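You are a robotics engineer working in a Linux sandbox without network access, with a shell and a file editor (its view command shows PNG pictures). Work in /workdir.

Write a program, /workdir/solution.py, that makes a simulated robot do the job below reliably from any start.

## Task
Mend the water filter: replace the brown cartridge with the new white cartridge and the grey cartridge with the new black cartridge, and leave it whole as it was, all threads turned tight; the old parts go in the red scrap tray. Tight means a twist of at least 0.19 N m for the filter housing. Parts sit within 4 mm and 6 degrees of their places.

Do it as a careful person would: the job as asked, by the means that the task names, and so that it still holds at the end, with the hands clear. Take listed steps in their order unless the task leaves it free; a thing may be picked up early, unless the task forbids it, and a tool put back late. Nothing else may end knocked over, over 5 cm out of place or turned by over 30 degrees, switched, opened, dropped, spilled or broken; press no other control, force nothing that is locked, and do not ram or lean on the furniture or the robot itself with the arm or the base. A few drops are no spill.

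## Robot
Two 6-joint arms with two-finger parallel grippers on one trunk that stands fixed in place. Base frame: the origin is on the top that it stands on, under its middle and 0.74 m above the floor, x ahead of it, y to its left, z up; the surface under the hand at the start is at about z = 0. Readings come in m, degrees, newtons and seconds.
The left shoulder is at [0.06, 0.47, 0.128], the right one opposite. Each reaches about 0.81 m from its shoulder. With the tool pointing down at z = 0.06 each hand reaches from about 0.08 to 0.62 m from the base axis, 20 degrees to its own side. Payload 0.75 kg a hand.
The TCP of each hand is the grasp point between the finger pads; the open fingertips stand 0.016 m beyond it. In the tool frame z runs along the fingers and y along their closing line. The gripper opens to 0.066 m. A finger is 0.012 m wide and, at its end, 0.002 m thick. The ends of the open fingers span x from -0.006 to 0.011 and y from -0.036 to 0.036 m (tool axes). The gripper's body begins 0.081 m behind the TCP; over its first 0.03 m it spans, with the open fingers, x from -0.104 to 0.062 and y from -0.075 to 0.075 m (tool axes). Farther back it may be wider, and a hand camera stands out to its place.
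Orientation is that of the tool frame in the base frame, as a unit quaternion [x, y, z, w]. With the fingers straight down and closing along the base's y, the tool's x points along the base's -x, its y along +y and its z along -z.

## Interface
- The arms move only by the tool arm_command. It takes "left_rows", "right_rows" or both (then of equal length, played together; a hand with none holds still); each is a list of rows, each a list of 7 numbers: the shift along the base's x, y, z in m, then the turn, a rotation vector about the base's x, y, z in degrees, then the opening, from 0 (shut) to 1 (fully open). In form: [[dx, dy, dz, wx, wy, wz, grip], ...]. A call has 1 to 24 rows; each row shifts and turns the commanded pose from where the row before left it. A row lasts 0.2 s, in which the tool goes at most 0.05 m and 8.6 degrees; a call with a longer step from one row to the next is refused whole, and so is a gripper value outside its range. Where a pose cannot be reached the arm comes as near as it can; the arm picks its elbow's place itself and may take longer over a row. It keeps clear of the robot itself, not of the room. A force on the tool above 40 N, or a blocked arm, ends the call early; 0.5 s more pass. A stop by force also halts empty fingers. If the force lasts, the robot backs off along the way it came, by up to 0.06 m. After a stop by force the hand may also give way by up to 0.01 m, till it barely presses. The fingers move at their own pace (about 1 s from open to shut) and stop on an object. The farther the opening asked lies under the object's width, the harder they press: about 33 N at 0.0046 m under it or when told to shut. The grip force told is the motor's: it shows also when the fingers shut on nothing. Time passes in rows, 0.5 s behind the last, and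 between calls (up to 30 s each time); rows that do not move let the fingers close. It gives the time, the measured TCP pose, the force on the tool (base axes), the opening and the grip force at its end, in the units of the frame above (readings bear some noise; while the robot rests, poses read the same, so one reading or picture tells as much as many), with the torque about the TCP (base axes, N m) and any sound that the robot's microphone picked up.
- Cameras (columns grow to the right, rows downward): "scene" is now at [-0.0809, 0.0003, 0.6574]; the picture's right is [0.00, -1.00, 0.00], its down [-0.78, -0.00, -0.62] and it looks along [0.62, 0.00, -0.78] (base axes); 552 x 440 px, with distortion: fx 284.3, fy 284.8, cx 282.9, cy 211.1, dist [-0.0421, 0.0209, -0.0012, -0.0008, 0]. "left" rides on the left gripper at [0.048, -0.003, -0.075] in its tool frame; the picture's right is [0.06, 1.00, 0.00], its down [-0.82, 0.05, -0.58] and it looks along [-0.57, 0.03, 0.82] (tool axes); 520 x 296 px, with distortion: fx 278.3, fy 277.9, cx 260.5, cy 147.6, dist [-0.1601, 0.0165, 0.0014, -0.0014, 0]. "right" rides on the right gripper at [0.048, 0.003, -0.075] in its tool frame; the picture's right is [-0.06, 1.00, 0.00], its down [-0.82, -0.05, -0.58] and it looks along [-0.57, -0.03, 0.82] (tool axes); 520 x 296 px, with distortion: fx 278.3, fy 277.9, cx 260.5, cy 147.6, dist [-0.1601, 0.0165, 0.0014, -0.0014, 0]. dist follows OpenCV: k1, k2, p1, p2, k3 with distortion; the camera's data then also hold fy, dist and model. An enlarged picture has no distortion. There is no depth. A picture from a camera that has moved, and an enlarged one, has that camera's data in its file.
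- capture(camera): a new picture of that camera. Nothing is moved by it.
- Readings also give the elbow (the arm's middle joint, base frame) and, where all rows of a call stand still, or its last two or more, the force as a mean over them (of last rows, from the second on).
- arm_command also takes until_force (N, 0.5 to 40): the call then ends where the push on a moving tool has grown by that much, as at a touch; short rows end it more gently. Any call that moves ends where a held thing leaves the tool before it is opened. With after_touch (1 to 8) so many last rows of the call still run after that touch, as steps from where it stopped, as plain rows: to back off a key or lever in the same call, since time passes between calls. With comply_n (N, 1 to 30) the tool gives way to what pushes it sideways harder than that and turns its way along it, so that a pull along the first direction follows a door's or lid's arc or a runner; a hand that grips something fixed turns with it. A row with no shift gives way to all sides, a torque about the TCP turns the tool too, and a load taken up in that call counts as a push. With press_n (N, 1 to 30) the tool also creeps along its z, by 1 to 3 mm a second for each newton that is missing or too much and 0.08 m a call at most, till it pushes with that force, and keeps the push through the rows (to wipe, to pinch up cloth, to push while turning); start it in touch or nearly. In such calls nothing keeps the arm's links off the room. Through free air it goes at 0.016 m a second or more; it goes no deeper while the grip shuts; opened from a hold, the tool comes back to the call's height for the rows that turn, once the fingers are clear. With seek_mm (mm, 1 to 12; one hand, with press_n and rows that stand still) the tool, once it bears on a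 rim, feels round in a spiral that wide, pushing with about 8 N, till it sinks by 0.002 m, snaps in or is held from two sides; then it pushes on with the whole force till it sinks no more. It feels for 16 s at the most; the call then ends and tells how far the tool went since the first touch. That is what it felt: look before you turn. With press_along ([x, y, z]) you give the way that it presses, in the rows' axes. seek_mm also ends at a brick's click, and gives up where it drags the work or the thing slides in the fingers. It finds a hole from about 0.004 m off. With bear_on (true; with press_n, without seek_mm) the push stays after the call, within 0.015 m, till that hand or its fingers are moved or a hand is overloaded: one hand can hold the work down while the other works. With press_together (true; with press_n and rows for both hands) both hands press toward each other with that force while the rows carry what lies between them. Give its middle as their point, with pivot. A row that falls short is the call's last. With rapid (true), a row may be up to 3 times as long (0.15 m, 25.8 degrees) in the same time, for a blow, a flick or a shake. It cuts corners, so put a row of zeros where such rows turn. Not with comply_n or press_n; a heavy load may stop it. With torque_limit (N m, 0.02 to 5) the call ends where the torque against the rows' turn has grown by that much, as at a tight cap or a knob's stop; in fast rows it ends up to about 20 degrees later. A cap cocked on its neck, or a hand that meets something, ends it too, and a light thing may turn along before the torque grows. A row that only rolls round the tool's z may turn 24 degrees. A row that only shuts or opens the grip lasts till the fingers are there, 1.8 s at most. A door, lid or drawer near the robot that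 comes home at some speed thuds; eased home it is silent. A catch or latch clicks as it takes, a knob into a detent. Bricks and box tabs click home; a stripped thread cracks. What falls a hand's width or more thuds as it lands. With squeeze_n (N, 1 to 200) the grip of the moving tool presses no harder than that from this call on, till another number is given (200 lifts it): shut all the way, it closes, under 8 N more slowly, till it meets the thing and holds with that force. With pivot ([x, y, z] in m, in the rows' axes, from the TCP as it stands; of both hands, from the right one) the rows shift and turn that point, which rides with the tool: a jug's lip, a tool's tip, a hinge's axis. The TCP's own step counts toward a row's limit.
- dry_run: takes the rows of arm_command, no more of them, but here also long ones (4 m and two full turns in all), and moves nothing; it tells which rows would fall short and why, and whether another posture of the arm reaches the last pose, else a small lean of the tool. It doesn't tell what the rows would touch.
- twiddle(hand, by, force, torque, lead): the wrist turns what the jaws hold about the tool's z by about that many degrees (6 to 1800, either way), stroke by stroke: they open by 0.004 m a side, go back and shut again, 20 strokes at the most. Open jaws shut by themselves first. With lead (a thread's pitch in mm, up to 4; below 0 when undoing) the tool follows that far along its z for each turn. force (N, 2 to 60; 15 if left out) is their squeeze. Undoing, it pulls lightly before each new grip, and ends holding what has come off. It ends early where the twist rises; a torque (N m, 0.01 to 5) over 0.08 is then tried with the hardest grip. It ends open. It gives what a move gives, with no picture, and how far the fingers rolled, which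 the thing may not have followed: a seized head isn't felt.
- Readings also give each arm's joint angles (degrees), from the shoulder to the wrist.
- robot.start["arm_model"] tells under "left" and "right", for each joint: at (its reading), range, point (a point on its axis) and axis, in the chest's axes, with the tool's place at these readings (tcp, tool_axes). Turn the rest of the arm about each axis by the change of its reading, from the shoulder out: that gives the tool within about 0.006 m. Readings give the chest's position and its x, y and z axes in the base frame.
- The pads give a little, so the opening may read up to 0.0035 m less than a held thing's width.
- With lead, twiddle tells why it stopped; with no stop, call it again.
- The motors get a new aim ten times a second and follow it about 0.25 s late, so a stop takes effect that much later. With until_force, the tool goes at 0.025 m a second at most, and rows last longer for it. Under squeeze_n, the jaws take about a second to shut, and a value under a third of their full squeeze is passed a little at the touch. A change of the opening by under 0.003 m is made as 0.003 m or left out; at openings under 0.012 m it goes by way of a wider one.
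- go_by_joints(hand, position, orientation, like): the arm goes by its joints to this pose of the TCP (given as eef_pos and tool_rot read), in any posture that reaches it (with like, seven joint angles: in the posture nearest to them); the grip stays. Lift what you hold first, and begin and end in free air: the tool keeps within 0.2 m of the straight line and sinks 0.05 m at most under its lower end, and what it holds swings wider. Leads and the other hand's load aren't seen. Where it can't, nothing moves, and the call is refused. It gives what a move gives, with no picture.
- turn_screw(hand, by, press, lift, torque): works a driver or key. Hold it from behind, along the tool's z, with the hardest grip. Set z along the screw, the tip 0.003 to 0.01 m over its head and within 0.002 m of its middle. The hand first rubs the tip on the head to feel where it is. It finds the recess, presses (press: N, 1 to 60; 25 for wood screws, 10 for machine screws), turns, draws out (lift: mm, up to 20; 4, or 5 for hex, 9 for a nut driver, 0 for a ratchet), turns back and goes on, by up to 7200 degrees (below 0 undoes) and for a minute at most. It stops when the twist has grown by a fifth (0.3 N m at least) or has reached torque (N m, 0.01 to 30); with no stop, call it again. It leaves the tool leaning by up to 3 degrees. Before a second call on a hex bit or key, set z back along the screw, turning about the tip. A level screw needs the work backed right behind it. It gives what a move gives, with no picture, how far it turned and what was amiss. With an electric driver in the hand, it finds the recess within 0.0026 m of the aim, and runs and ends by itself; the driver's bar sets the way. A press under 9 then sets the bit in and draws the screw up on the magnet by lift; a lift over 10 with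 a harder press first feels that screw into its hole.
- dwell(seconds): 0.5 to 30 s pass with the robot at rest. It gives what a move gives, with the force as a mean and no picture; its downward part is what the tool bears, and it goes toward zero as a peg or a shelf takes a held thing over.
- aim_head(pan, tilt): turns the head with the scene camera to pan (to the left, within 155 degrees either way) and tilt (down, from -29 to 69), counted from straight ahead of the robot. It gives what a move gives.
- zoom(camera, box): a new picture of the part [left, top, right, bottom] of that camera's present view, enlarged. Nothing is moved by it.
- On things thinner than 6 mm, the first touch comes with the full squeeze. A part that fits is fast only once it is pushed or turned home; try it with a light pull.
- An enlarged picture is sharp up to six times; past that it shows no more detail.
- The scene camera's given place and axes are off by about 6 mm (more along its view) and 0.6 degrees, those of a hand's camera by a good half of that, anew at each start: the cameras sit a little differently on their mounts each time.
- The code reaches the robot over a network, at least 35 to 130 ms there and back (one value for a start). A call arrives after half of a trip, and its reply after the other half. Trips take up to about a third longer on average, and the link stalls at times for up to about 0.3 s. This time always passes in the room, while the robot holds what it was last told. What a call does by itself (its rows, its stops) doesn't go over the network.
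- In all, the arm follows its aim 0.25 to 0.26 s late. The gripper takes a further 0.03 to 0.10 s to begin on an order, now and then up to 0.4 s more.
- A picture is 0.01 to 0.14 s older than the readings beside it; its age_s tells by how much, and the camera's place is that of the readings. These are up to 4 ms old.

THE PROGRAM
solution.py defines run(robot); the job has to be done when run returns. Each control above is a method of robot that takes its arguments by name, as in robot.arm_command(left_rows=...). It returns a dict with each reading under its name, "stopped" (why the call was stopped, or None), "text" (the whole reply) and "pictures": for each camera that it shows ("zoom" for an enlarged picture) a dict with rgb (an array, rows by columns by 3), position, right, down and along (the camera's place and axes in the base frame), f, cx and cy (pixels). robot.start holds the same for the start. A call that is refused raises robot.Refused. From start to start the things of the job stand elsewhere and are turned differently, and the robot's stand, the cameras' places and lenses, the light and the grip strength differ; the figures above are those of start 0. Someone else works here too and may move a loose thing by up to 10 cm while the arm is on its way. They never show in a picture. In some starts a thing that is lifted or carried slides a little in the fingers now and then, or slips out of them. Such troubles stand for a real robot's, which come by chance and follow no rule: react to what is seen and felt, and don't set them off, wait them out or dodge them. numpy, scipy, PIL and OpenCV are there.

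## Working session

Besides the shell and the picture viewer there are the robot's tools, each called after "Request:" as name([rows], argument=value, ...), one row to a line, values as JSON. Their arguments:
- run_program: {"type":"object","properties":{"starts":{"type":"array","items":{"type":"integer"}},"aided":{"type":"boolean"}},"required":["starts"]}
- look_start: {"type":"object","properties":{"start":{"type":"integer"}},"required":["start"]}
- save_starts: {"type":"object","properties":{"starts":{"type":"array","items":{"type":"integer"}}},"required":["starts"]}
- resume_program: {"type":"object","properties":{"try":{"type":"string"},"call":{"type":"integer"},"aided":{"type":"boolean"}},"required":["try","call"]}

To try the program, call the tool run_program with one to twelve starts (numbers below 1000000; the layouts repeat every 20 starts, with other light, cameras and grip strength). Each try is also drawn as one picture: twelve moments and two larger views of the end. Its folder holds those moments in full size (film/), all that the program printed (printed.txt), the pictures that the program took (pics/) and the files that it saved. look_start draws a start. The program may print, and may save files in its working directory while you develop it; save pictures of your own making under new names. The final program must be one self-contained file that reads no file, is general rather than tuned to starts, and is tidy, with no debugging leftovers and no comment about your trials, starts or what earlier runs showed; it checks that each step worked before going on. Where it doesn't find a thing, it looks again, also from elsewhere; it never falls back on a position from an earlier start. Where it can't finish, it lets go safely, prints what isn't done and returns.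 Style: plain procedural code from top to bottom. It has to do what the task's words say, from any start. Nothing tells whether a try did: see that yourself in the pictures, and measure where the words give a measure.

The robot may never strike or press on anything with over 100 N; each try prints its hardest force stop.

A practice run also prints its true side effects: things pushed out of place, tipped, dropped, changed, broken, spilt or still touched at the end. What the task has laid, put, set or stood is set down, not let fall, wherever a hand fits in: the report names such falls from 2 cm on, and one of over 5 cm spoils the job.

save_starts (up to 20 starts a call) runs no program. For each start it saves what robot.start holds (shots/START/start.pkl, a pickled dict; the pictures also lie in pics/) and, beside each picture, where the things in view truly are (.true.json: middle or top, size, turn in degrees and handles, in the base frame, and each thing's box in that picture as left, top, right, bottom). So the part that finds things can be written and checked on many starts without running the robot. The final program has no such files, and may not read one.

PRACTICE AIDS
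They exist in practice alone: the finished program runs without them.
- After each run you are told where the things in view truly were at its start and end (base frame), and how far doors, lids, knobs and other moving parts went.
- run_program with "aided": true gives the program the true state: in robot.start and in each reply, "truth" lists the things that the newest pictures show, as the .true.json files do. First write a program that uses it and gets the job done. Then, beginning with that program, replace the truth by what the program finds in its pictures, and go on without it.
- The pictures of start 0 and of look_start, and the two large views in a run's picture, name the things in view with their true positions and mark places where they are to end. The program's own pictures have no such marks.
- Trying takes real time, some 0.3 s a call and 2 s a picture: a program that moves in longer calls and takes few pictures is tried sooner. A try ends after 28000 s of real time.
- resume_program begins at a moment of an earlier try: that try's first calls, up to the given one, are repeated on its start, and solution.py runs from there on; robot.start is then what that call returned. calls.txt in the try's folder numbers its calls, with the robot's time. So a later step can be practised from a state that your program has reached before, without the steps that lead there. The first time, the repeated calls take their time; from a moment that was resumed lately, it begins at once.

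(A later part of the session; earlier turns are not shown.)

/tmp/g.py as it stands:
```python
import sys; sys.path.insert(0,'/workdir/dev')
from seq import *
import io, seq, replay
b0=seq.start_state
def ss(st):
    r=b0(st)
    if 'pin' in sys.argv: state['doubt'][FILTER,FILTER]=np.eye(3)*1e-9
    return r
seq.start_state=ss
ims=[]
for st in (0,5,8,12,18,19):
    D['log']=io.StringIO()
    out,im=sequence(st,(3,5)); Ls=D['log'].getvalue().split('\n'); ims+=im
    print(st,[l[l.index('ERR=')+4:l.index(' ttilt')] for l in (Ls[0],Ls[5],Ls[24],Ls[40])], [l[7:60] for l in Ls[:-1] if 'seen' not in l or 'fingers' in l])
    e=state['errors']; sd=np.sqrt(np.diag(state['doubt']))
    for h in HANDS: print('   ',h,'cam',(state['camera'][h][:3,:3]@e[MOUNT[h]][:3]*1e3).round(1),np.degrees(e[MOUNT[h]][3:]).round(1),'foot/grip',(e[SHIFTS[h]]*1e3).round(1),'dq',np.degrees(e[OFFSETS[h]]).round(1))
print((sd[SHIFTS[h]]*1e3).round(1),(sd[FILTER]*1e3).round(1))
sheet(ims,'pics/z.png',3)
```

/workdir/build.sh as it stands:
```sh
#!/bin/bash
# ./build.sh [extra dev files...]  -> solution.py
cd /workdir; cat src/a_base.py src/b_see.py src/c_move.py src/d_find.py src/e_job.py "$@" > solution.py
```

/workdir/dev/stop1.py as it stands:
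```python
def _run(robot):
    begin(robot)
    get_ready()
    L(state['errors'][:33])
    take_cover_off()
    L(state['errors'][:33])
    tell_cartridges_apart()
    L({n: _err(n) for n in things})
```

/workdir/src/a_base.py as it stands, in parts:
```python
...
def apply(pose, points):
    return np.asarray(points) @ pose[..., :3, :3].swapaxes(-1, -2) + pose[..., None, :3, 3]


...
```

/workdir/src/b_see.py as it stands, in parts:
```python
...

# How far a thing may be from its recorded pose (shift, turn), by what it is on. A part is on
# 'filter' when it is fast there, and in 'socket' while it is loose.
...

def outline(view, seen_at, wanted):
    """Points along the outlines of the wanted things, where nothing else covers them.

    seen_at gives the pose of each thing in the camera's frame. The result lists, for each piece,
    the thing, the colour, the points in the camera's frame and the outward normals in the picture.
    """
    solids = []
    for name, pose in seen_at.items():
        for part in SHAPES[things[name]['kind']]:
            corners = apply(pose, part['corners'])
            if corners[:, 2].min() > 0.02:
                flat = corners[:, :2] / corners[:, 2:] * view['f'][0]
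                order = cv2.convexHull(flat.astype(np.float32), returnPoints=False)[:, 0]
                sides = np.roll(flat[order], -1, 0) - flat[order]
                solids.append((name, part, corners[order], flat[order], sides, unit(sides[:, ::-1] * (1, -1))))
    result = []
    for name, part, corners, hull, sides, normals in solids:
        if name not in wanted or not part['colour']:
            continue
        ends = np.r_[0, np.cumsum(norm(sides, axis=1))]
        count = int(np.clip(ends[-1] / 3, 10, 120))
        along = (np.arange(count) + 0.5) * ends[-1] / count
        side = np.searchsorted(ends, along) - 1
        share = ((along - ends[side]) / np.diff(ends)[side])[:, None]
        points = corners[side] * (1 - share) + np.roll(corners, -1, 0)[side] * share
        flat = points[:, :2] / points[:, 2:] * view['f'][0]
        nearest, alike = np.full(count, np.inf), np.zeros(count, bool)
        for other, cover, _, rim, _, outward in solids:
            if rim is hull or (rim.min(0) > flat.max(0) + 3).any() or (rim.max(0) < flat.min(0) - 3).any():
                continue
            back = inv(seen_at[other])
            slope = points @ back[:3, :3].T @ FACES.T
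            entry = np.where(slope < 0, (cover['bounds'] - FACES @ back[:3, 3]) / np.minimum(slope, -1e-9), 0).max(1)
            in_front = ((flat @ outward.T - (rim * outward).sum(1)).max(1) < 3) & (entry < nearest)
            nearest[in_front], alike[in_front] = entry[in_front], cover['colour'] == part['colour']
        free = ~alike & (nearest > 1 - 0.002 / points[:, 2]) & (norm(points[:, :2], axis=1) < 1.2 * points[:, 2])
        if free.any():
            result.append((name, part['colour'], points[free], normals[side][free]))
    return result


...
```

View /workdir/pics/z.png

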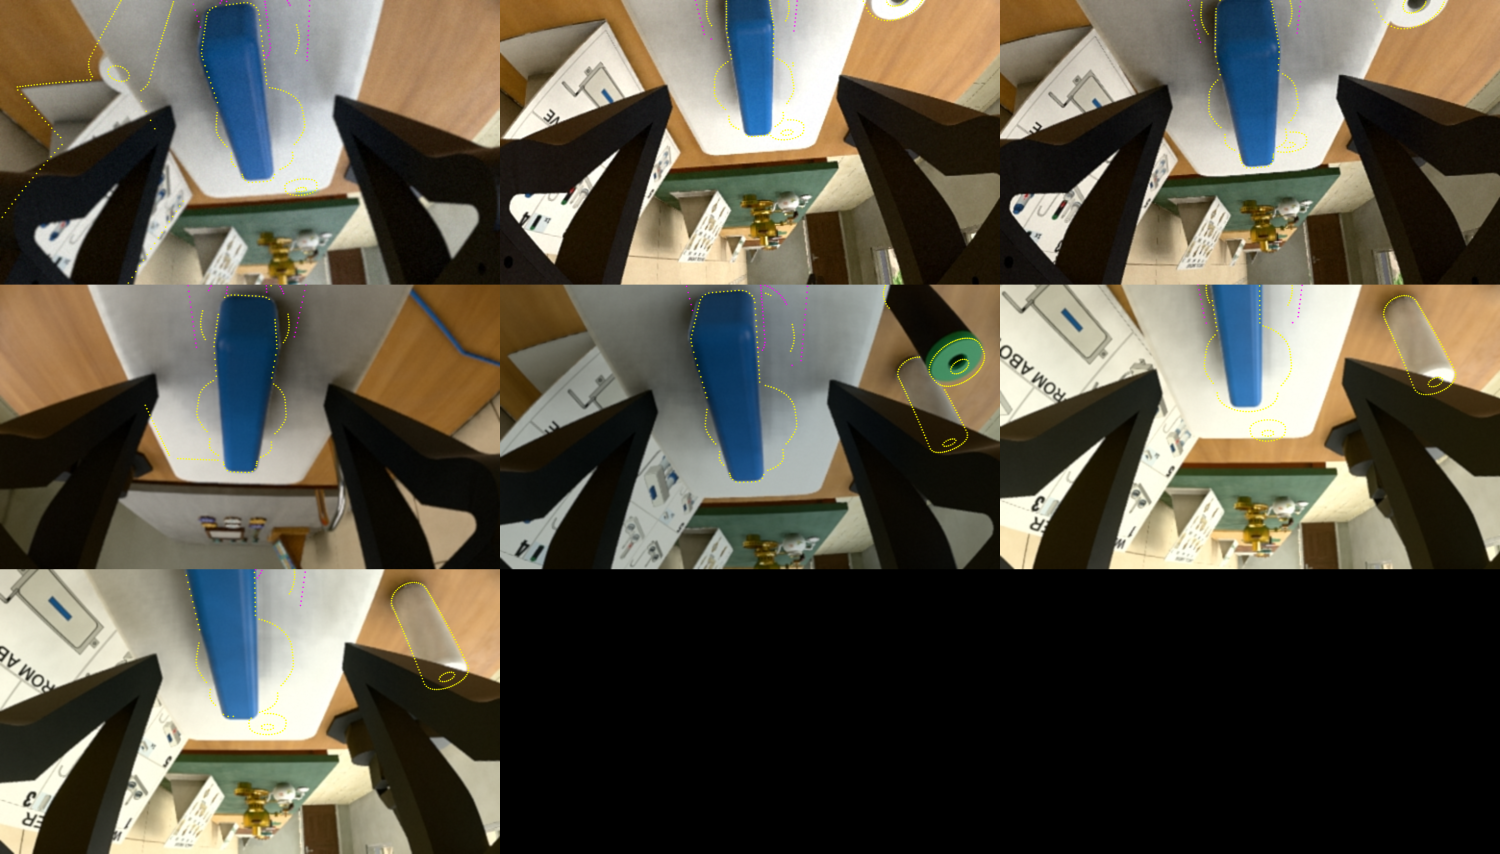

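```bash
cd /workdir && python3 - <<'EOF'
p='src/b_see.py'; s=open(p).read()
s=s.replace('''            corners = apply(pose, part['corners'])
            if corners[:, 2].min() > 0.02:
''','''            corners = in_front(apply(pose, part['corners']))
            if len(corners):
''')
s=s.replace('''def outline(view''','''def in_front(corners):
    """The corners of a convex piece, cut off where it comes too near the camera's plane."""
    far, near = corners[corners[:, 2] > NEAR], corners[corners[:, 2] <= NEAR][:, None]
    cuts = near + (far - near) * (NEAR - near[..., 2:]) / (far[:, 2:] - near[..., 2:])
    return np.vstack([far, cuts.reshape(-1, 3)])


def outline(view''')
s=s.replace('''        ends = np.r_[0, np.cumsum(norm(sides, axis=1))]
''','''        real = np.maximum(corners[:, 2], np.roll(corners[:, 2], -1)) > NEAR + 1e-6
        ends = np.r_[0, np.cumsum(np.minimum(norm(sides, axis=1), 600) * real)]
''')
s=s.replace("in_front = ((flat","nearer = ((flat").replace("nearest[in_front], alike[in_front] = entry[in_front]","nearest[nearer], alike[nearer] = entry[nearer]")
s=s.replace('''# How far a thing may be''','''NEAR = 0.02

# How far a thing may be''')
open(p,'w').write(s)
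EOF
python3 /tmp/g.py | cut -c1-150 | grep -v cam; ./build.sh dev/tail.py dev/stop1.py
```

```text
0 ['[-4.  -4.6  0. ]', '[-2.4 -5.   0. ]', '[-0.8 -5.2  0. ]', '[ 2.  -1.3  0. ]'] ["fingers left ['leftZ'] -> seen m/v/w 114/116/240 sur ", "fingers 
5 ['[-12.9   6.1   0. ]', '[-7.   5.4  0. ]', '[-2.2 -0.6  0. ]', '[-0.8  0.2  0. ]'] ["fingers left ['leftZ'] -> seen m/v/w 115/124/240 sur ", "finge
8 ['[-1.  -2.6  0. ]', '[-2.4 -0.6  0. ]', '[-2.5 -2.1  0. ]', '[-1.6 -1.8  0. ]'] ["fingers left ['leftZ'] -> seen m/v/w 105/111/240 sur ", "fingers 
12 ['[-6.8  3.2  0. ]', '[-4.8  0.6  0. ]', '[-5.1  0.1  0. ]', '[-5.6  1.4  0. ]'] ["fingers left ['leftZ'] -> seen m/v/w 110/116/240 sur ", "fingers
18 ['[ 7.8 -9.   0. ]', '[ 5.6 -6.2  0. ]', '[ 5.4 -4.6  0. ]', '[ 5.  -4.9  0. ]'] ["fingers left ['leftZ'] -> seen m/v/w 103/113/240 sur ", "fingers
19 ['[ 1.3 -1.5  0. ]', '[2.6 1.7 0. ]', '[-1.6  0.6  0. ]', '[1. 2. 0.]'] ["fingers left ['leftZ'] -> seen m/v/w 109/111/240 sur ", "fingers right ['
[3.3 2.6 1.7 0.6 0.7 1.2] [2.6 2.9 4.7]
```

Request:
run_program(starts=[0,1,5,3], aided=true)

```text
start 0: the program ran to its end; ended at 191 s after 130 calls; force stops 0; side effects: none; picture: runs/019_start0/film.png
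truly, at the start (base frame, m): white cartridge middle [0.144, 0.128, 0.06], turned 6.0 degrees; black cartridge middle [0.356, 0.31, 0.06], turned 30.0 degrees; filter housing middle [0.33, 0.16, 0.115], turned -90.0 degrees; filter housing middle [0.33, 0.02, 0.115], turned -90.0 degrees; white filter cover middle [0.33, 0.09, 0.176], turned -90.0 degrees; brown cartridge middle [0.33, 0.16, 0.096], turned -90.0 degrees; grey cartridge middle [0.33, 0.02, 0.096], turned -90.0 degrees; red scrap tray top [0.27, -0.22, 0.004], turned -90.0 degrees; leaflet middle [0.569, 0.396, 0.133], turned -100.0 degrees; red scrap tray middle [0.27, -0.22, 0.02], turned -90.0 degrees
truly, at the end (base frame, m): white cartridge middle [0.144, 0.128, 0.06], turned 6.0 degrees; black cartridge middle [0.356, 0.31, 0.06], turned 30.0 degrees; filter housing middle [0.33, 0.16, 0.115], turned -90.0 degrees; filter housing middle [0.33, 0.02, 0.115], turned -90.0 degrees; white filter cover middle [0.27, 0.517, 0.036], turned 91.0 degrees; brown cartridge middle [0.33, 0.16, 0.096], turned -90.0 degrees; grey cartridge middle [0.33, 0.02, 0.096], turned -90.0 degrees; red scrap tray top [0.27, -0.22, 0.004], turned -90.0 degrees; leaflet middle [0.569, 0.396, 0.133], turned -100.0 degrees; red scrap tray middle [0.27, -0.22, 0.02], turned -90.0 degrees
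calls 130 clock 190.6 cpu 56

start 1: the program ran to its end; ended at 183 s after 125 calls; force stops 0; side effects: none; picture: runs/019_start1/film.png
truly, at the start (base frame, m): white cartridge middle [0.392, 0.1, 0.06], turned 75.0 degrees; black cartridge middle [0.238, 0.075, 0.06], turned 151.0 degrees; filter housing middle [0.38, -0.04, 0.115], turned -90.0 degrees; filter housing middle [0.38, -0.18, 0.115], turned -90.0 degrees; white filter cover middle [0.38, -0.11, 0.176], turned -90.0 degrees; brown cartridge middle [0.38, -0.04, 0.096], turned -90.0 degrees; grey cartridge middle [0.38, -0.18, 0.096], turned -90.0 degrees; red scrap tray top [0.32, -0.42, 0.004], turned -90.0 degrees; red scrap tray middle [0.32, -0.42, 0.02], turned -90.0 degrees
truly, at the end (base frame, m): white cartridge middle [0.392, 0.1, 0.06], turned 75.0 degrees; black cartridge middle [0.238, 0.075, 0.06], turned 151.0 degrees; filter housing middle [0.38, -0.04, 0.115], turned -90.0 degrees; filter housing middle [0.38, -0.18, 0.115], turned -90.0 degrees; white filter cover middle [0.123, -0.183, 0.036], turned -149.0 degrees; brown cartridge middle [0.38, -0.04, 0.096], turned -90.0 degrees; grey cartridge middle [0.38, -0.18, 0.096], turned -90.0 degrees; red scrap tray top [0.32, -0.42, 0.004], turned -90.0 degrees; red scrap tray middle [0.32, -0.42, 0.02], turned -90.0 degrees
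calls 125 clock 182.6 cpu 53

start 5: the program ran to its end; ended at 198 s after 133 calls; force stops 0; side effects: none; picture: runs/019_start5/film.png
truly, at the start (base frame, m): white cartridge middle [0.422, 0.033, 0.06], turned -120.0 degrees; black cartridge middle [0.281, 0.277, 0.06], turned -124.0 degrees; filter housing middle [0.33, 0.06, 0.115], turned -90.0 degrees; filter housing middle [0.33, -0.08, 0.115], turned -90.0 degrees; white filter cover middle [0.33, -0.01, 0.176], turned -90.0 degrees; brown cartridge middle [0.33, 0.06, 0.096], turned -90.0 degrees; grey cartridge middle [0.33, -0.08, 0.096], turned -90.0 degrees; red scrap tray top [0.27, -0.32, 0.004], turned -90.0 degrees; red scrap tray middle [0.27, -0.32, 0.02], turned -90.0 degrees
truly, at the end (base frame, m): white cartridge middle [0.422, 0.033, 0.06], turned -120.0 degrees; black cartridge middle [0.281, 0.277, 0.06], turned -124.0 degrees; filter housing middle [0.33, 0.06, 0.115], turned -90.0 degrees; filter housing middle [0.33, -0.08, 0.115], turned -90.0 degrees; white filter cover middle [0.33, 0.51, 0.036], turned -59.0 degrees; brown cartridge middle [0.33, 0.06, 0.096], turned -90.0 degrees; grey cartridge middle [0.33, -0.08, 0.096], turned -90.0 degrees; red scrap tray top [0.27, -0.32, 0.004], turned -90.0 degrees; red scrap tray middle [0.27, -0.32, 0.02], turned -90.0 degrees; leaflet middle [0.619, 0.335, 0.133], turned -97.0 degrees
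calls 133 clock 197.7 cpu 64

start 3: the program ran to its end; ended at 198 s after 126 calls; force stops 0; side effects: none; picture: runs/019_start3/film.png
truly, at the start (base frame, m): white cartridge middle [0.266, 0.282, 0.06], turned 170.0 degrees; black cartridge middle [0.388, 0.268, 0.06], turned 130.0 degrees; filter housing middle [0.33, 0.11, 0.115], turned -90.0 degrees; filter housing middle [0.33, -0.03, 0.115], turned -90.0 degrees; white filter cover middle [0.33, 0.04, 0.176], turned -90.0 degrees; brown cartridge middle [0.33, 0.11, 0.096], turned -90.0 degrees; grey cartridge middle [0.33, -0.03, 0.096], turned -90.0 degrees; red scrap tray top [0.27, -0.27, 0.004], turned -90.0 degrees; red scrap tray middle [0.27, -0.27, 0.02], turned -90.0 degrees; leaflet middle [0.607, 0.309, 0.133], turned -77.0 degrees
truly, at the end (base frame, m): white cartridge middle [0.266, 0.282, 0.06], turned 170.0 degrees; black cartridge middle [0.388, 0.268, 0.06], turned 130.0 degrees; filter housing middle [0.33, 0.11, 0.115], turned -90.0 degrees; filter housing middle [0.33, -0.03, 0.115], turned -90.0 degrees; white filter cover middle [0.295, 0.544, 0.036], turned 92.0 degrees; brown cartridge middle [0.33, 0.11, 0.096], turned -90.0 degrees; grey cartridge middle [0.33, -0.03, 0.096], turned -90.0 degrees; red scrap tray top [0.27, -0.27, 0.004], turned -90.0 degrees; red scrap tray middle [0.27, -0.27, 0.02], turned -90.0 degrees; leaflet middle [0.607, 0.309, 0.133], turned -77.0 degrees
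calls 126 clock 197.5 cpu 53
```

```bash
cd /workdir; cat > lg.sh <<'EOF'
#!/bin/bash
# ./lg.sh run [from] [to] : log without the calls
grep -vE '^\s*(#|> |< (travel|go_home|grasp|inspect|release))' runs/$1/log.txt | sed 's/  */ /g' | cut -c1-${W:-170} | sed -n "${2:-1},${3:-400}p"
EOF
chmod +x lg.sh; ./lg.sh 019_start5; tail -1 runs/019_start5/log.txt
```

```text
 FIT001 filter filter ['sceneZ'] -> seen m/v/w 409/481/483 sur 1 c=[0.3158 0.0665 0.115 ] tilt=0.0 ERR=[-14.2 6.5 0. ] ttilt=0 tyaw=-90.0 cpu 0.3
< find_filter cpu 2.7 
 FIT002 fingers left ['leftZ'] -> seen m/v/w 124/149/240 sur 2 cpu 0.3
< find_fingers cpu 0.4 
 FIT003 fingers right ['rightZ'] -> seen m/v/w 118/147/233 sur 9 cpu 0.4
< find_fingers cpu 0.4 
 FIT004 tray table ['sceneZ'] -> seen m/v/w 171/210/210 sur 1 c=[ 0.2595 -0.3155 0.0194] tilt=0.2 yaw=0.2 ERR=[-10.5 4.5 -0.6] ttilt=0 tyaw=-90.0 cpu 0.4
< search cpu 18.1 True c=[ 0.2595 -0.3155 0.0194] tilt=0.2 yaw=0.2 ERR=[-10.5 4.5 -0.6] ttilt=0 tyaw=-90.0
 FIT005 leaflet table ['sceneZ'] -> seen m/v/w 76/90/90 sur 0 c=[0.603 0.3423 0.1331] tilt=0.1 yaw=-6.8 ERR=[-16. 7.3 0.1] ttilt=0 tyaw=-97.0 cpu 0.4
< search cpu 9.2 True c=[0.603 0.3423 0.1331] tilt=0.1 yaw=-6.8 ERR=[-16. 7.3 0.1] ttilt=0 tyaw=-97.0
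 FIT006 black cartridge table ['sceneZ'] -> seen m/v/w 174/199/218 sur 0 c=[0.2664 0.2828 0.0598] tilt=0.5 ERR=[-14.6 5.8 -0.2] ttilt=0 tyaw=-124.0 cpu 0.4
< search cpu 1.0 True c=[0.2664 0.2828 0.0598] tilt=0.5 ERR=[-14.6 5.8 -0.2] ttilt=0 tyaw=-124.0
 FIT007 white cartridge table ['sceneZ'] -> hidden m/v/w 5/9/21 sur 0 c=[0.023 0.663 0.06 ] tilt=0.0 ERR=[-399. 630. 0.] ttilt=0 tyaw=-120.0 cpu 0.3
 FIT008 white cartridge table ['sceneZ'] -> hidden m/v/w 4/4/14 sur 0 c=[ 0.029 -0.669 0.06 ] tilt=0.0 ERR=[-393. -702. 0.] ttilt=0 tyaw=-120.0 cpu 0.3
 FIT009 white cartridge table ['sceneZ'] -> hidden m/v/w 0/0/0 sur 0 c=[-0.037 0.651 0.06 ] tilt=0.0 ERR=[-459. 618. 0.] ttilt=0 tyaw=-120.0 cpu 0.3
 FIT010 white cartridge table ['sceneZ'] -> gone m/v/w 19/102/102 sur 1 c=[ 0.281 -0.123 0.06 ] tilt=0.0 ERR=[-141. -156. 0.] ttilt=0 tyaw=-120.0 cpu 0.4
 FIT011 white cartridge table ['sceneZ'] -> gone m/v/w 13/101/101 sur 1 c=[0.281 0.117 0.06 ] tilt=0.0 ERR=[-141. 84. 0.] ttilt=0 tyaw=-120.0 cpu 0.4
 FIT012 white cartridge table ['sceneZ'] -> hidden m/v/w 9/9/15 sur 0 c=[-0.019 0.669 0.022] tilt=90.0 ERR=[-441. 636. -38.] ttilt=0 tyaw=-120.0 cpu 0.3
 FIT013 white cartridge table ['sceneZ'] -> seen m/v/w 10/18/60 sur 0 c=[0.0222 0.6994 0.022 ] tilt=90.0 ERR=[-399.8 666.4 -38. ] ttilt=0 tyaw=-120.0 cpu 0.4
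< search cpu 10.5 True c=[0.0222 0.6994 0.022 ] tilt=90.0 ERR=[-399.8 666.4 -38. ] ttilt=0 tyaw=-120.0
 FIT014 filter filter ['right'] -> seen m/v/w 190/269/299 sur 7 c=[0.3201 0.0625 0.115 ] tilt=0.0 ERR=[-9.9 2.5 0. ] ttilt=0 tyaw=-90.0 cpu 0.4
 FIT015 filter filter ['right'] -> seen m/v/w 115/147/287 sur 6 c=[0.3224 0.0623 0.115 ] tilt=0.0 ERR=[-7.6 2.3 0. ] ttilt=0 tyaw=-90.0 cpu 0.4
 FIT016 filter filter ['right'] -> seen m/v/w 81/152/235 sur 2 c=[0.3224 0.0626 0.115 ] tilt=0.0 ERR=[-7.6 2.6 0. ] ttilt=0 tyaw=-90.0 cpu 0.4
 FIT017 filter filter ['right'] -> seen m/v/w 90/119/218 sur 3 c=[0.3223 0.0641 0.115 ] tilt=0.0 ERR=[-7.7 4.1 0. ] ttilt=0 tyaw=-90.0 cpu 0.3
 FIT018 filter filter ['right'] -> seen m/v/w 219/306/340 sur 3 c=[0.3227 0.0646 0.115 ] tilt=0.0 ERR=[-7.3 4.6 0. ] ttilt=0 tyaw=-90.0 cpu 0.4
 FIT019 filter filter ['right'] -> seen m/v/w 229/291/338 sur 1 c=[0.323 0.0647 0.115 ] tilt=0.0 ERR=[-7. 4.7 0. ] ttilt=0 tyaw=-90.0 cpu 0.4
< calibrate cpu 2.7 
[ 0.0036 -0.0055 0.0041 -0.0049 -0.0055 -0.0028 -0.0006 0.0004 -0.0048 -0.0053 -0.0014 0.0003 -0.0015 -0.0031 -0.0107 0.0073 -0.0014 0.0042 -0. 0. -0. 0. 0. 0. 0.0143 -0.
 -0.0166 -0.0096 0.0721 -0. -0. -0. ]
 FIT020 tray table ['scene'] -> seen m/v/w 32/32/32 sur 0 c=[ 0.2697 -0.3173 0.0194] tilt=0.2 yaw=0.7 ERR=[-0.3 2.7 -0.6] ttilt=0 tyaw=-90.0 cpu 0.3
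 FIT021 leaflet table ['scene'] -> seen m/v/w 76/85/85 sur 0 c=[0.6087 0.3435 0.1331] tilt=0.1 yaw=-6.4 ERR=[-10.3 8.5 0.1] ttilt=0 tyaw=-97.0 cpu 0.3
 FIT022 white cartridge table ['scene'] -> hidden m/v/w 5/8/21 sur 0 c=[0.0222 0.6994 0.022 ] tilt=90.0 ERR=[-399.8 666.4 -38. ] ttilt=0 tyaw=-120.0 cpu 0.3
 FIT023 black cartridge table ['scene'] -> seen m/v/w 26/27/36 sur 0 c=[0.2735 0.2829 0.0598] tilt=0.5 ERR=[-7.5 5.9 -0.2] ttilt=0 tyaw=-124.0 cpu 0.3
 < survey cpu 1.3 []
 < locate cpu 0.0 c=[ 0.3232 -0.0051 0.176 ] tilt=0.0 yaw=0.6 ERR=[-6.8 4.9 0. ] ttilt=0 tyaw=-90.0
 < plan cpu 2.2 [{'hand': 'left', 'picking': 1.49, 'placing': 3.33}, None] c=[ 0.3232 -0.0051 0.176 ] tilt=0.0 yaw=0.6 ERR=[-6.8 4.9 0. ] ttilt=0 tyaw=-90.0
 FIT024 cover socket ['left'] -> seen m/v/w 121/121/172 sur 1 c=[ 0.3248 -0.0078 0.1715] tilt=1.5 yaw=1.8 ERR=[-5.2 2.2 -4.5] ttilt=0 tyaw=-90.0 cpu 0.3
 FIT025 cover socket ['left'] -> seen m/v/w 131/131/177 sur 0 c=[ 0.3249 -0.0092 0.172 ] tilt=1.6 yaw=1.7 ERR=[-5.1 0.8 -4. ] ttilt=0 tyaw=-90.0 cpu 0.3
 FIT026 cover socket ['left'] -> seen m/v/w 160/160/218 sur 0 c=[ 0.3247 -0.0098 0.1729] tilt=1.8 yaw=1.5 ERR=[-5.3 0.2 -3.1] ttilt=0 tyaw=-90.0 cpu 0.3
 < approach cpu 0.9 c=[ 0.3247 -0.0098 0.1729] tilt=1.8 yaw=1.5 ERR=[-5.3 0.2 -3.1] ttilt=0 tyaw=-90.0
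 FIT027 cover left ['left'] -> seen m/v/w 121/128/216 sur 0 c=[ 0.3254 -0.0107 0.2326] tilt=0.9 yaw=1.9 ERR=[-4.6 0.3 -3.4] ttilt=2 tyaw=-90.0 cpu 0.4
 < pick cpu 1.3 c=[ 0.3254 -0.0107 0.2326] tilt=0.9 yaw=1.9 ERR=[-4.6 0.3 -3.4] ttilt=2 tyaw=-90.0
 FIT028 tray table ['scene'] -> seen m/v/w 32/32/32 sur 0 c=[ 0.2701 -0.3187 0.0194] tilt=0.2 yaw=1.0 ERR=[ 0.1 1.3 -0.6] ttilt=0 tyaw=-90.0 cpu 0.4
 FIT029 leaflet table ['scene'] -> seen m/v/w 73/87/87 sur 0 c=[0.6097 0.3419 0.133 ] tilt=0.1 yaw=-6.5 ERR=[-9.3 6.9 0. ] ttilt=0 tyaw=-97.0 cpu 0.4
 FIT030 white cartridge table ['scene'] -> hidden m/v/w 2/6/16 sur 0 c=[0.0222 0.6994 0.022 ] tilt=90.0 ERR=[-399.8 666.4 -38. ] ttilt=0 tyaw=-120.0 cpu 0.4
 FIT031 black cartridge table ['scene'] -> seen m/v/w 27/27/34 sur 0 c=[0.2745 0.2815 0.0598] tilt=0.4 ERR=[-6.5 4.5 -0.2] ttilt=0 tyaw=-124.0 cpu 0.5
 < survey cpu 1.8 []
 < carry cpu 3.5 c=[0.3399 0.511 0.0859] tilt=0.5 yaw=30.1 ERR=[-3.1 -6. -3.1] ttilt=3 tyaw=-60.0
 FIT032 cover left ['left', 'sceneZ'] -> seen m/v/w 211/291/422 sur 9 c=[0.3389 0.5144 0.0905] tilt=2.3 yaw=29.6 ERR=[-4.1 -2.6 2.5] ttilt=2 tyaw=-60.0 cpu 1.2
 < lower cpu 0.0 0.0014829324138251193
 < set_down cpu 1.2 c=[0.3427 0.5094 0.036 ] tilt=0.0 yaw=30.0 ERR=[12.7 -0.6 0. ] ttilt=0 tyaw=-59.0
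 FIT033 cover table ['scene'] -> seen m/v/w 94/104/104 sur 0 c=[0.3298 0.5132 0.0358] tilt=0.0 yaw=31.0 ERR=[-0.2 3.2 -0.2] ttilt=0 tyaw=-59.0 cpu 0.4
 FIT034 tray table ['scene'] -> seen m/v/w 32/32/32 sur 0 c=[ 0.2715 -0.3203 0.0194] tilt=0.2 yaw=0.4 ERR=[ 1.5 -0.3 -0.6] ttilt=0 tyaw=-90.0 cpu 0.4
 FIT035 leaflet table ['scene'] -> seen m/v/w 73/86/86 sur 0 c=[0.6163 0.3375 0.133 ] tilt=0.1 yaw=-6.9 ERR=[-2.7 2.5 -0. ] ttilt=0 tyaw=-97.0 cpu 0.4
 FIT036 white cartridge table ['scene'] -> hidden m/v/w 4/8/12 sur 0 c=[0.0222 0.6994 0.022 ] tilt=90.0 ERR=[-399.8 666.4 -38. ] ttilt=0 tyaw=-120.0 cpu 0.4
 FIT037 black cartridge table ['scene'] -> seen m/v/w 26/27/36 sur 0 c=[0.2808 0.2799 0.0598] tilt=0.4 ERR=[-0.2 2.9 -0.2] ttilt=0 tyaw=-124.0 cpu 0.4
 < survey cpu 2.2 []
 < locate cpu 0.0 c=[0.3298 0.5132 0.0358] tilt=0.0 yaw=31.0 ERR=[-0.2 3.2 -0.2] ttilt=0 tyaw=-59.0
 < bring cpu 11.8 c=[0.3298 0.5132 0.0358] tilt=0.0 yaw=31.0 ERR=[-0.2 3.2 -0.2] ttilt=0 tyaw=-59.0
 FIT038 filter filter ['left'] -> seen m/v/w 254/292/367 sur 5 c=[0.3286 0.0611 0.115 ] tilt=0.0 ERR=[-1.4 1.1 0. ] ttilt=0 tyaw=-90.0 cpu 0.5
 FIT039 filter filter ['left'] -> seen m/v/w 281/312/328 sur 1 c=[0.3288 0.0608 0.115 ] tilt=0.0 ERR=[-1.2 0.8 0. ] ttilt=0 tyaw=-90.0 cpu 0.6
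 FIT040 filter filter ['left'] -> seen m/v/w 203/253/317 sur 2 c=[0.3285 0.0609 0.115 ] tilt=0.0 ERR=[-1.5 0.9 0. ] ttilt=0 tyaw=-90.0 cpu 0.6
 FIT041 filter filter ['left'] -> seen m/v/w 189/209/294 sur 1 c=[0.3287 0.0607 0.115 ] tilt=0.0 ERR=[-1.3 0.7 0. ] ttilt=0 tyaw=-90.0 cpu 0.5
 FIT042 filter filter ['left'] -> seen m/v/w 227/264/291 sur 0 c=[0.3287 0.0607 0.115 ] tilt=0.0 ERR=[-1.3 0.7 0. ] ttilt=0 tyaw=-90.0 cpu 0.5
 FIT043 filter filter ['left'] -> seen m/v/w 150/162/297 sur 0 c=[0.3287 0.0606 0.115 ] tilt=0.0 ERR=[-1.3 0.6 0. ] ttilt=0 tyaw=-90.0 cpu 0.5
 < calibrate cpu 3.6 
 FIT044 filter filter ['right'] -> seen m/v/w 199/263/285 sur 1 c=[0.3286 0.0606 0.115 ] tilt=0.0 ERR=[-1.4 0.6 0. ] ttilt=0 tyaw=-90.0 cpu 0.5
 FIT045 filter filter ['right'] -> seen m/v/w 152/171/292 sur 2 c=[0.3289 0.0606 0.115 ] tilt=0.0 ERR=[-1.1 0.6 0. ] ttilt=0 tyaw=-90.0 cpu 0.6
 FIT046 filter filter ['right'] -> gone m/v/w 59/131/184 sur 0 c=[0.3289 0.0606 0.115 ] tilt=0.0 ERR=[-1.1 0.6 0. ] ttilt=0 tyaw=-90.0 cpu 0.5
 FIT047 filter filter ['right'] -> seen m/v/w 184/205/296 sur 2 c=[0.3289 0.0606 0.115 ] tilt=0.0 ERR=[-1.1 0.6 0. ] ttilt=0 tyaw=-90.0 cpu 0.5
 FIT048 filter filter ['right'] -> seen m/v/w 221/293/311 sur 0 c=[0.329 0.0607 0.115 ] tilt=0.0 ERR=[-1. 0.7 0. ] ttilt=0 tyaw=-90.0 cpu 0.5
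 FIT049 filter filter ['right'] -> seen m/v/w 242/283/360 sur 0 c=[0.329 0.0607 0.115 ] tilt=0.0 ERR=[-1. 0.7 0. ] ttilt=0 tyaw=-90.0 cpu 0.5
 < calibrate cpu 3.6 
< take_cover_off cpu 19.0 
[ 0.0035 -0.0099 0.007 -0.0052 0.0006 0.0052 -0.0002 0.0012 -0.0049 0.0031 -0.0053 -0.0002 -0.0015 -0.0031 -0.0108 0.0069 -0.0007 0.0043 0.0215 -0.002 0.0012 -0.0641 -0.0
 -0.0165 -0.0114 0.0717 -0.0053 0.0021 0.0021]
{'filter': '', 'cover': 'c=[0.3298 0.5132 0.0358] tilt=0.0 yaw=31.0 ERR=[-0.2 3.2 -0.2] ttilt=0 tyaw=-59.0', 'tray': 'c=[ 0.2715 -0.3203 0.0194] tilt=0.2 yaw=0.4 ERR=[ 1.
{'filter': '', 'cover': 'c=[0.3298 0.5132 0.0358] tilt=0.0 yaw=31.0 ERR=[-0.2  3.2 -0.2] ttilt=0 tyaw=-59.0', 'tray': 'c=[ 0.2715 -0.3203  0.0194] tilt=0.2 yaw=0.4 ERR=[ 1.5 -0.3 -0.6] ttilt=0 tyaw=-90.0', 'leaflet': 'c=[0.6163 0.3375 0.133 ] tilt=0.1 yaw=-6.9 ERR=[-2.7  2.5 -0. ] ttilt=0 tyaw=-97.0', 'robot': '', 'white cartridge': 'c=[0.0222 0.6994 0.022 ] tilt=90.0 ERR=[-399.8  666.4  -38. ] ttilt=0 tyaw=-120.0', 'black cartridge': 'c=[0.2808 0.2799 0.0598] tilt=0.4 ERR=[-0.2  2.9 -0.2] ttilt=0 tyaw=-124.0', 'brown cartridge': 'c=[0.329  0.0607 0.096 ] tilt=0.0 ERR=[-1.   0.7  0. ] ttilt=0 tyaw=-90.0', 'grey cartridge': 'c=[ 0.329  -0.0793  0.096 ] tilt=0.0 ERR=[-1.   0.7  0. ] ttilt=0 tyaw=-90.0', 'left housing': 'c=[0.329  0.0607 0.115 ] tilt=0.0 ERR=[-1.   0.7  0. ] ttilt=0 tyaw=-90.0', 'right housing': 'c=[ 0.329  -0.0793  0.115 ] tilt=0.0 ERR=[-1.   0.7  0. ] ttilt=0 tyaw=-90.0'}
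```

```bash
cd /workdir && awk '/> pick/,/< set_down/' runs/019_start5/log.txt | grep -vE 'FIT0(2[89]|3[01])' | sed 's/  */ /g; s/arm_c //' | cut -c1-190
```

```text
 > pick left cover (call 40)
 > approach left cover (call 40)
 #41 l t=83.6 n=1 d [0. 0. 0.] [0. 0. 0.] p [0.2758 0.5007 0.336 ] F [0.9, -1.8, 2.1] T [0.01, 0.29, 0.02] o 0.036 
 > travel left (call 41)
 #42 l t=87.4 n=16 d [ 47.1 -472.9 -60.3] [-18.9 -20.6 -87.8] p [0.3262 0.0316 0.2684] F [-7.7, 11.8, -8.8] T [-0.1, -0.19, 0.09] o 0.036 
 #43 l t=88.2 n=1 d [-2.6 -3. 5.8] [-0.3 -0.4 -0.3] p [0.3238 0.0277 0.2728] F [-2.9, 4.4, -2.4] T [0.28, 0.12, -0.08] o 0.036 
 < travel cpu 0.0 
 FIT024 cover socket ['left'] -> seen m/v/w 121/121/172 sur 1 c=[ 0.3248 -0.0078 0.1715] tilt=1.5 yaw=1.8 ERR=[-5.2 2.2 -4.5] ttilt=0 tyaw=-90.0 cpu 0.3
 #45 l t=89.9 n=4 d [ 8.5 -17.4 -38.1] [ 2.5 -1.2 2.2] p [0.3313 0.0098 0.2392] F [-5.5, 9.1, -2.8] T [0.14, 0.13, -0.05] o 0.036 
 #46 l t=90.6 n=1 d [ 0.8 0.4 -3.7] [ 0.2 -0.1 0.4] p [0.3324 0.0085 0.2385] F [3.0, -1.6, 5.3] T [0.23, 0.21, -0.12] o 0.036 
 #47 l t=91.4 n=1 d [-0. 1.4 -3.1] [0.4 0.2 0.1] p [0.3324 0.0092 0.2346] F [-2.8, 4.0, -0.6] T [-0.29, -0.15, 0.04] o 0.036 
 FIT025 cover socket ['left'] -> seen m/v/w 131/131/177 sur 0 c=[ 0.3249 -0.0092 0.172 ] tilt=1.6 yaw=1.7 ERR=[-5.1 0.8 -4. ] ttilt=0 tyaw=-90.0 cpu 0.3
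 #49 l t=92.9 n=3 d [ -0.2 -15.2 -31.3] [ 0.2 -0.1 -0.4] p [ 0.3313 -0.0037 0.2053] F [2.7, -1.9, 4.7] T [0.24, 0.23, -0.05] o 0.036 
 #50 l t=93.7 n=1 d [ 0.7 -1.9 -1.6] [ 0.2 0.1 -0.1] p [ 0.3315 -0.004 0.203 ] F [-2.5, 5.4, 3.0] T [0.22, 0.24, -0.11] o 0.036 
 #51 l t=94.5 n=1 d [ 0.6 -1.6 0.2] [ 0. -0.1 0. ] p [ 0.3316 -0.0042 0.203 ] F [-7.1, 14.0, -0.2] T [0.08, 0.14, -0.06] o 0.0361 
 FIT026 cover socket ['left'] -> seen m/v/w 160/160/218 sur 0 c=[ 0.3247 -0.0098 0.1729] tilt=1.8 yaw=1.5 ERR=[-5.3 0.2 -3.1] ttilt=0 tyaw=-90.0 cpu 0.3
 #53 l t=95.6 n=1 d [ 0.2 -2.7 1.4] [ 0.2 -0. -0.2] p [ 0.3337 -0.008 0.2033] F [-9.0, 15.6, -3.0] T [-0.24, -0.06, -0.02] o 0.0361 
 #54 l t=96.3 n=1 d [-1.5 0.9 0.9] [-0.2 0.1 0.1] p [ 0.3337 -0.0082 0.2032] F [-6.9, 13.3, -3.5] T [-0.21, -0.15, 0.01] o 0.0359 
 #55 l t=97.1 n=1 d [-1.5 1.1 0.9] [-0.2 0.1 -0. ] p [ 0.3334 -0.0085 0.2029] F [9.6, -9.0, 13.2] T [0.37, 0.31, -0.16] o 0.0359 
 #56 l t=97.9 n=1 d [-1.3 1.3 1.2] [-0.1 -0. -0. ] p [ 0.3333 -0.0084 0.2029] F [8.6, -10.6, 10.6] T [0.2, 0.18, -0.1] o 0.0357 
 #57 l t=98.6 n=1 d [-1.2 1.2 1.2] [ 0. -0. -0.2] p [ 0.3326 -0.0077 0.2026] F [12.3, -15.7, 11.8] T [0.2, 0.19, -0.03] o 0.0355 
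 #58 l t=99.4 n=1 d [-0.6 0.7 1.4] [ 0.1 -0.2 -0.4] p [ 0.3321 -0.0073 0.2026] F [10.2, -14.2, 9.1] T [-0.05, 0.03, 0.07] o 0.0357 
 #59 l t=100.2 n=1 d [-0.2 0.3 1.4] [ 0.1 -0.1 -0.3] p [ 0.3319 -0.0074 0.2026] F [9.4, -13.6, 7.9] T [-0.21, -0.09, 0.08] o 0.0356 
 < approach cpu 0.9 c=[ 0.3247 -0.0098 0.1729] tilt=1.8 yaw=1.5 ERR=[-5.3 0.2 -3.1] ttilt=0 tyaw=-90.0
 > grasp left cover (call 59)
 #60 l t=101.3 n=1 d [0. 0. 0.] [0. 0. 0.] p [ 0.3312 -0.0067 0.2029] F [10.1, -12.9, 5.6] T [0.25, 0.22, 0.01] o 0.0153 
 < grasp cpu 0.0 c=[ 0.3247 -0.0098 0.1729] tilt=1.8 yaw=1.5 ERR=[-5.3 0.2 -3.1] ttilt=0 tyaw=-90.0
 #61 l t=102.7 n=4 d [ 0.1 -0.1 12. ] [-0. 0. 0.1] p [ 0.3313 -0.0068 0.2032] F [-1.9, 3.5, -19.7] T [-0.64, -0.28, 0.14] o 0.0153 
 #62 l t=104.1 n=4 d [ 0.1 -0.1 12. ] [-0. 0. 0.1] p [ 0.3296 -0.0048 0.2127] F [-2.8, 5.4, -7.9] T [-0.22, -0.23, 0.05] o 0.0153 ['heard: pop']
 #63 l t=105.4 n=4 d [ 0.1 -0.1 12. ] [-0. 0. 0.1] p [ 0.3286 -0.0047 0.2305] F [-5.6, 8.5, -8.6] T [-0.24, -0.19, 0.06] o 0.0153 
 #64 l t=106.2 n=1 d [ 2.9 -2.2 2.4] [-1.3 -0.6 0.8] p [ 0.3297 -0.0067 0.2319] F [-4.7, 8.6, -6.2] T [0.22, 0.17, -0.07] o 0.0153 
 #65 l t=107.5 n=4 d [ 2.1 -0.4 31.1] [-0.7 -0.5 0. ] p [ 0.3311 -0.0081 0.2737] F [-12.0, 16.9, -12.3] T [-0.26, -0.08, 0.0] o 0.0153 
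 #66 l t=108.4 n=1 d [ 0.6 0.7 -8.5] [1.1 0.8 0. ] p [ 0.3307 -0.0079 0.2716] F [1.3, -1.7, 4.5] T [0.21, 0.04, 0.0] o 0.0153 
 #67 l t=109.3 n=1 d [ 0.9 0.5 -6.9] [0.9 0.6 0.1] p [ 0.3321 -0.0071 0.2636] F [-3.0, 3.9, -2.1] T [-0.25, -0.12, 0.02] o 0.0153 
 > inspect left cover (call 67)
 FIT027 cover left ['left'] -> seen m/v/w 121/128/216 sur 0 c=[ 0.3254 -0.0107 0.2326] tilt=0.9 yaw=1.9 ERR=[-4.6 0.3 -3.4] ttilt=2 tyaw=-90.0 cpu 0.4
 < inspect cpu 0.4 True c=[ 0.3254 -0.0107 0.2326] tilt=0.9 yaw=1.9 ERR=[-4.6 0.3 -3.4] ttilt=2 tyaw=-90.0
 < pick cpu 1.3 c=[ 0.3254 -0.0107 0.2326] tilt=0.9 yaw=1.9 ERR=[-4.6 0.3 -3.4] ttilt=2 tyaw=-90.0
 > carry left cover table (call 68)
 > travel left 0.003 (call 68)
 #69 l t=113.5 n=8 d [ 33.2 210.1 37.7] [ 0.5 0.6 -0.1] p [0.3713 0.1989 0.2885] F [10.2, -7.1, 3.7] T [-0.08, -0.27, 0.1] o 0.0153 
 #70 l t=114.3 n=1 d [-4.9 3.4 10.2] [-0.8 -1.1 -0.2] p [0.3663 0.2031 0.2974] F [6.7, -4.6, -0.4] T [-0.11, -0.22, 0.07] o 0.0153 
 #71 l t=115.1 n=1 d [-0.9 -0. 3.1] [-0.4 -0.6 0.2] p [0.3646 0.2042 0.3017] F [8.9, -5.4, 3.9] T [0.2, 0.18, -0.06] o 0.0153 
 #72 l t=118.2 n=13 d [ -28.2 311.5 -184.6] [ 0.1 1.6 27.2] p [0.3299 0.5173 0.1356] F [1.7, 0.1, 4.4] T [-0.1, 0.29, -0.11] o 0.0153 
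 #73 l t=119.0 n=1 d [ 5.2 -1.2 -14.9] [0.3 1.8 0.5] p [0.3349 0.5178 0.1201] F [-0.7, 0.8, 3.7] T [-0.18, 0.18, -0.09] o 0.0153 
 #74 l t=119.8 n=1 d [ 1.1 -1.7 -2.4] [ 0.3 0.5 -0.5] p [0.3361 0.5165 0.117 ] F [-0.3, 1.9, 4.1] T [-0.2, 0.23, -0.09] o 0.0153 
 < travel cpu 1.4 
 > survey (call 74)
 < survey cpu 1.8 []
 < carry cpu 3.5 c=[0.3399 0.511 0.0859] tilt=0.5 yaw=30.1 ERR=[-3.1 -6. -3.1] ttilt=3 tyaw=-60.0
 > set_down left cover (call 75)
 > inspect left cover (call 75)
 FIT032 cover left ['left', 'sceneZ'] -> seen m/v/w 211/291/422 sur 9 c=[0.3389 0.5144 0.0905] tilt=2.3 yaw=29.6 ERR=[-4.1 -2.6 2.5] ttilt=2 tyaw=-60.0 cpu 1.2
 < inspect cpu 1.2 True c=[0.3389 0.5144 0.0905] tilt=2.3 yaw=29.6 ERR=[-4.1 -2.6 2.5] ttilt=2 tyaw=-60.0
 #78 l t=124.3 n=4 d [ 2.4 -4.7 -24.7] [0.5 2.2 0.3] p [0.3385 0.5119 0.0932] F [0.7, 1.0, 4.4] T [-0.18, 0.2, -0.05] o 0.0153 
 #79 l t=125.2 n=2 d [ -0.1 -0.3 -10.2] [-0.1 -0.2 0. ] p [0.3386 0.5119 0.0824] F [1.0, 1.0, 4.3] T [-0.07, 0.3, -0.14] o 0.0153 
 > lower left (call 79)
 #80 l t=126.0 n=1 d [-0.1 -0.2 -6.5] [-0.1 -0.2 -0. ] p [0.3377 0.5105 0.0767] F [1.7, -0.2, 4.4] T [-0.11, 0.29, -0.15] o 0.0153 
 #81 l t=126.8 n=1 d [ 0.4 0.5 -4.5] [ 0. -0. 0.1] p [0.3393 0.5113 0.0715] F [0.7, -1.3, 4.1] T [-0.11, 0.28, -0.11] o 0.0153 
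 #82 l t=127.5 n=1 d [-0.6 -0.1 -3. ] [-0. -0. 0.1] p [0.3387 0.511 0.0684] F [1.5, 0.6, 3.6] T [-0.08, 0.27, -0.11] o 0.0153 
 #83 l t=128.3 n=1 d [-0.2 0. -3. ] [0. 0. 0.1] p [0.3383 0.5106 0.0656] F [2.3, -0.1, 5.1] T [-0.18, 0.26, -0.15] o 0.0153 
 #84 l t=129.1 n=1 d [-0. 0.2 -3. ] [0. 0. 0.1] p [0.3386 0.5107 0.0651] F [1.0, 0.6, 13.3] T [-0.03, 0.44, -0.19] o 0.0153 
 #85 l t=129.8 n=1 d [ 0. 0. -3.] [0. 0. 0.] p [0.3395 0.5106 0.0649] F [-0.8, 3.3, 25.2] T [-0.12, 0.47, -0.19] o 0.0153 
 #86 l t=130.6 n=1 d [ 0. 0. -3.] [0. 0. 0.] p [0.34 0.5105 0.0646] F [-3.4, 2.1, 29.3] T [-0.21, 0.51, -0.17] o 0.0153 
 < lower cpu 0.0 0.0014829324138251193
 > release left cover table (call 86)
 #87 l t=131.4 n=1 d [0. 0. 3.] [0. 0. 0.] p [0.34 0.5105 0.0646] F [-1.8, 3.1, 23.9] T [-0.23, 0.36, -0.21] o 0.0153 
 #88 l t=132.3 n=1 d [0. 0. 0.] [0. 0. 0.] p [0.3417 0.5113 0.0649] F [3.6, 2.6, 12.9] T [-0.19, 0.39, -0.11] o 0.0348 
 #89 l t=133.9 n=5 d [-9.8 17.6 45.7] [0.1 0.3 0.4] p [0.3245 0.5254 0.0945] F [-0.5, -1.6, -7.2] T [0.11, -0.21, 0.1] o 0.0354 
 #90 l t=134.7 n=1 d [ 5.7 2.7 13.2] [ 0.7 -2.3 0.6] p [0.3307 0.5286 0.1066] F [0.2, -0.5, -7.4] T [0.25, -0.21, 0.0] o 0.0354 
 < release cpu 0.0 c=[0.3422 0.5095 0.0375] tilt=0.8 yaw=30.5 ERR=[12.2 -0.5 1.5] ttilt=0 tyaw=-59.0
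 < set_down cpu 1.2 c=[0.3427 0.5094 0.036 ] tilt=0.0 yaw=30.0 ERR=[12.7 -0.6 0. ] ttilt=0 tyaw=-59.0
```

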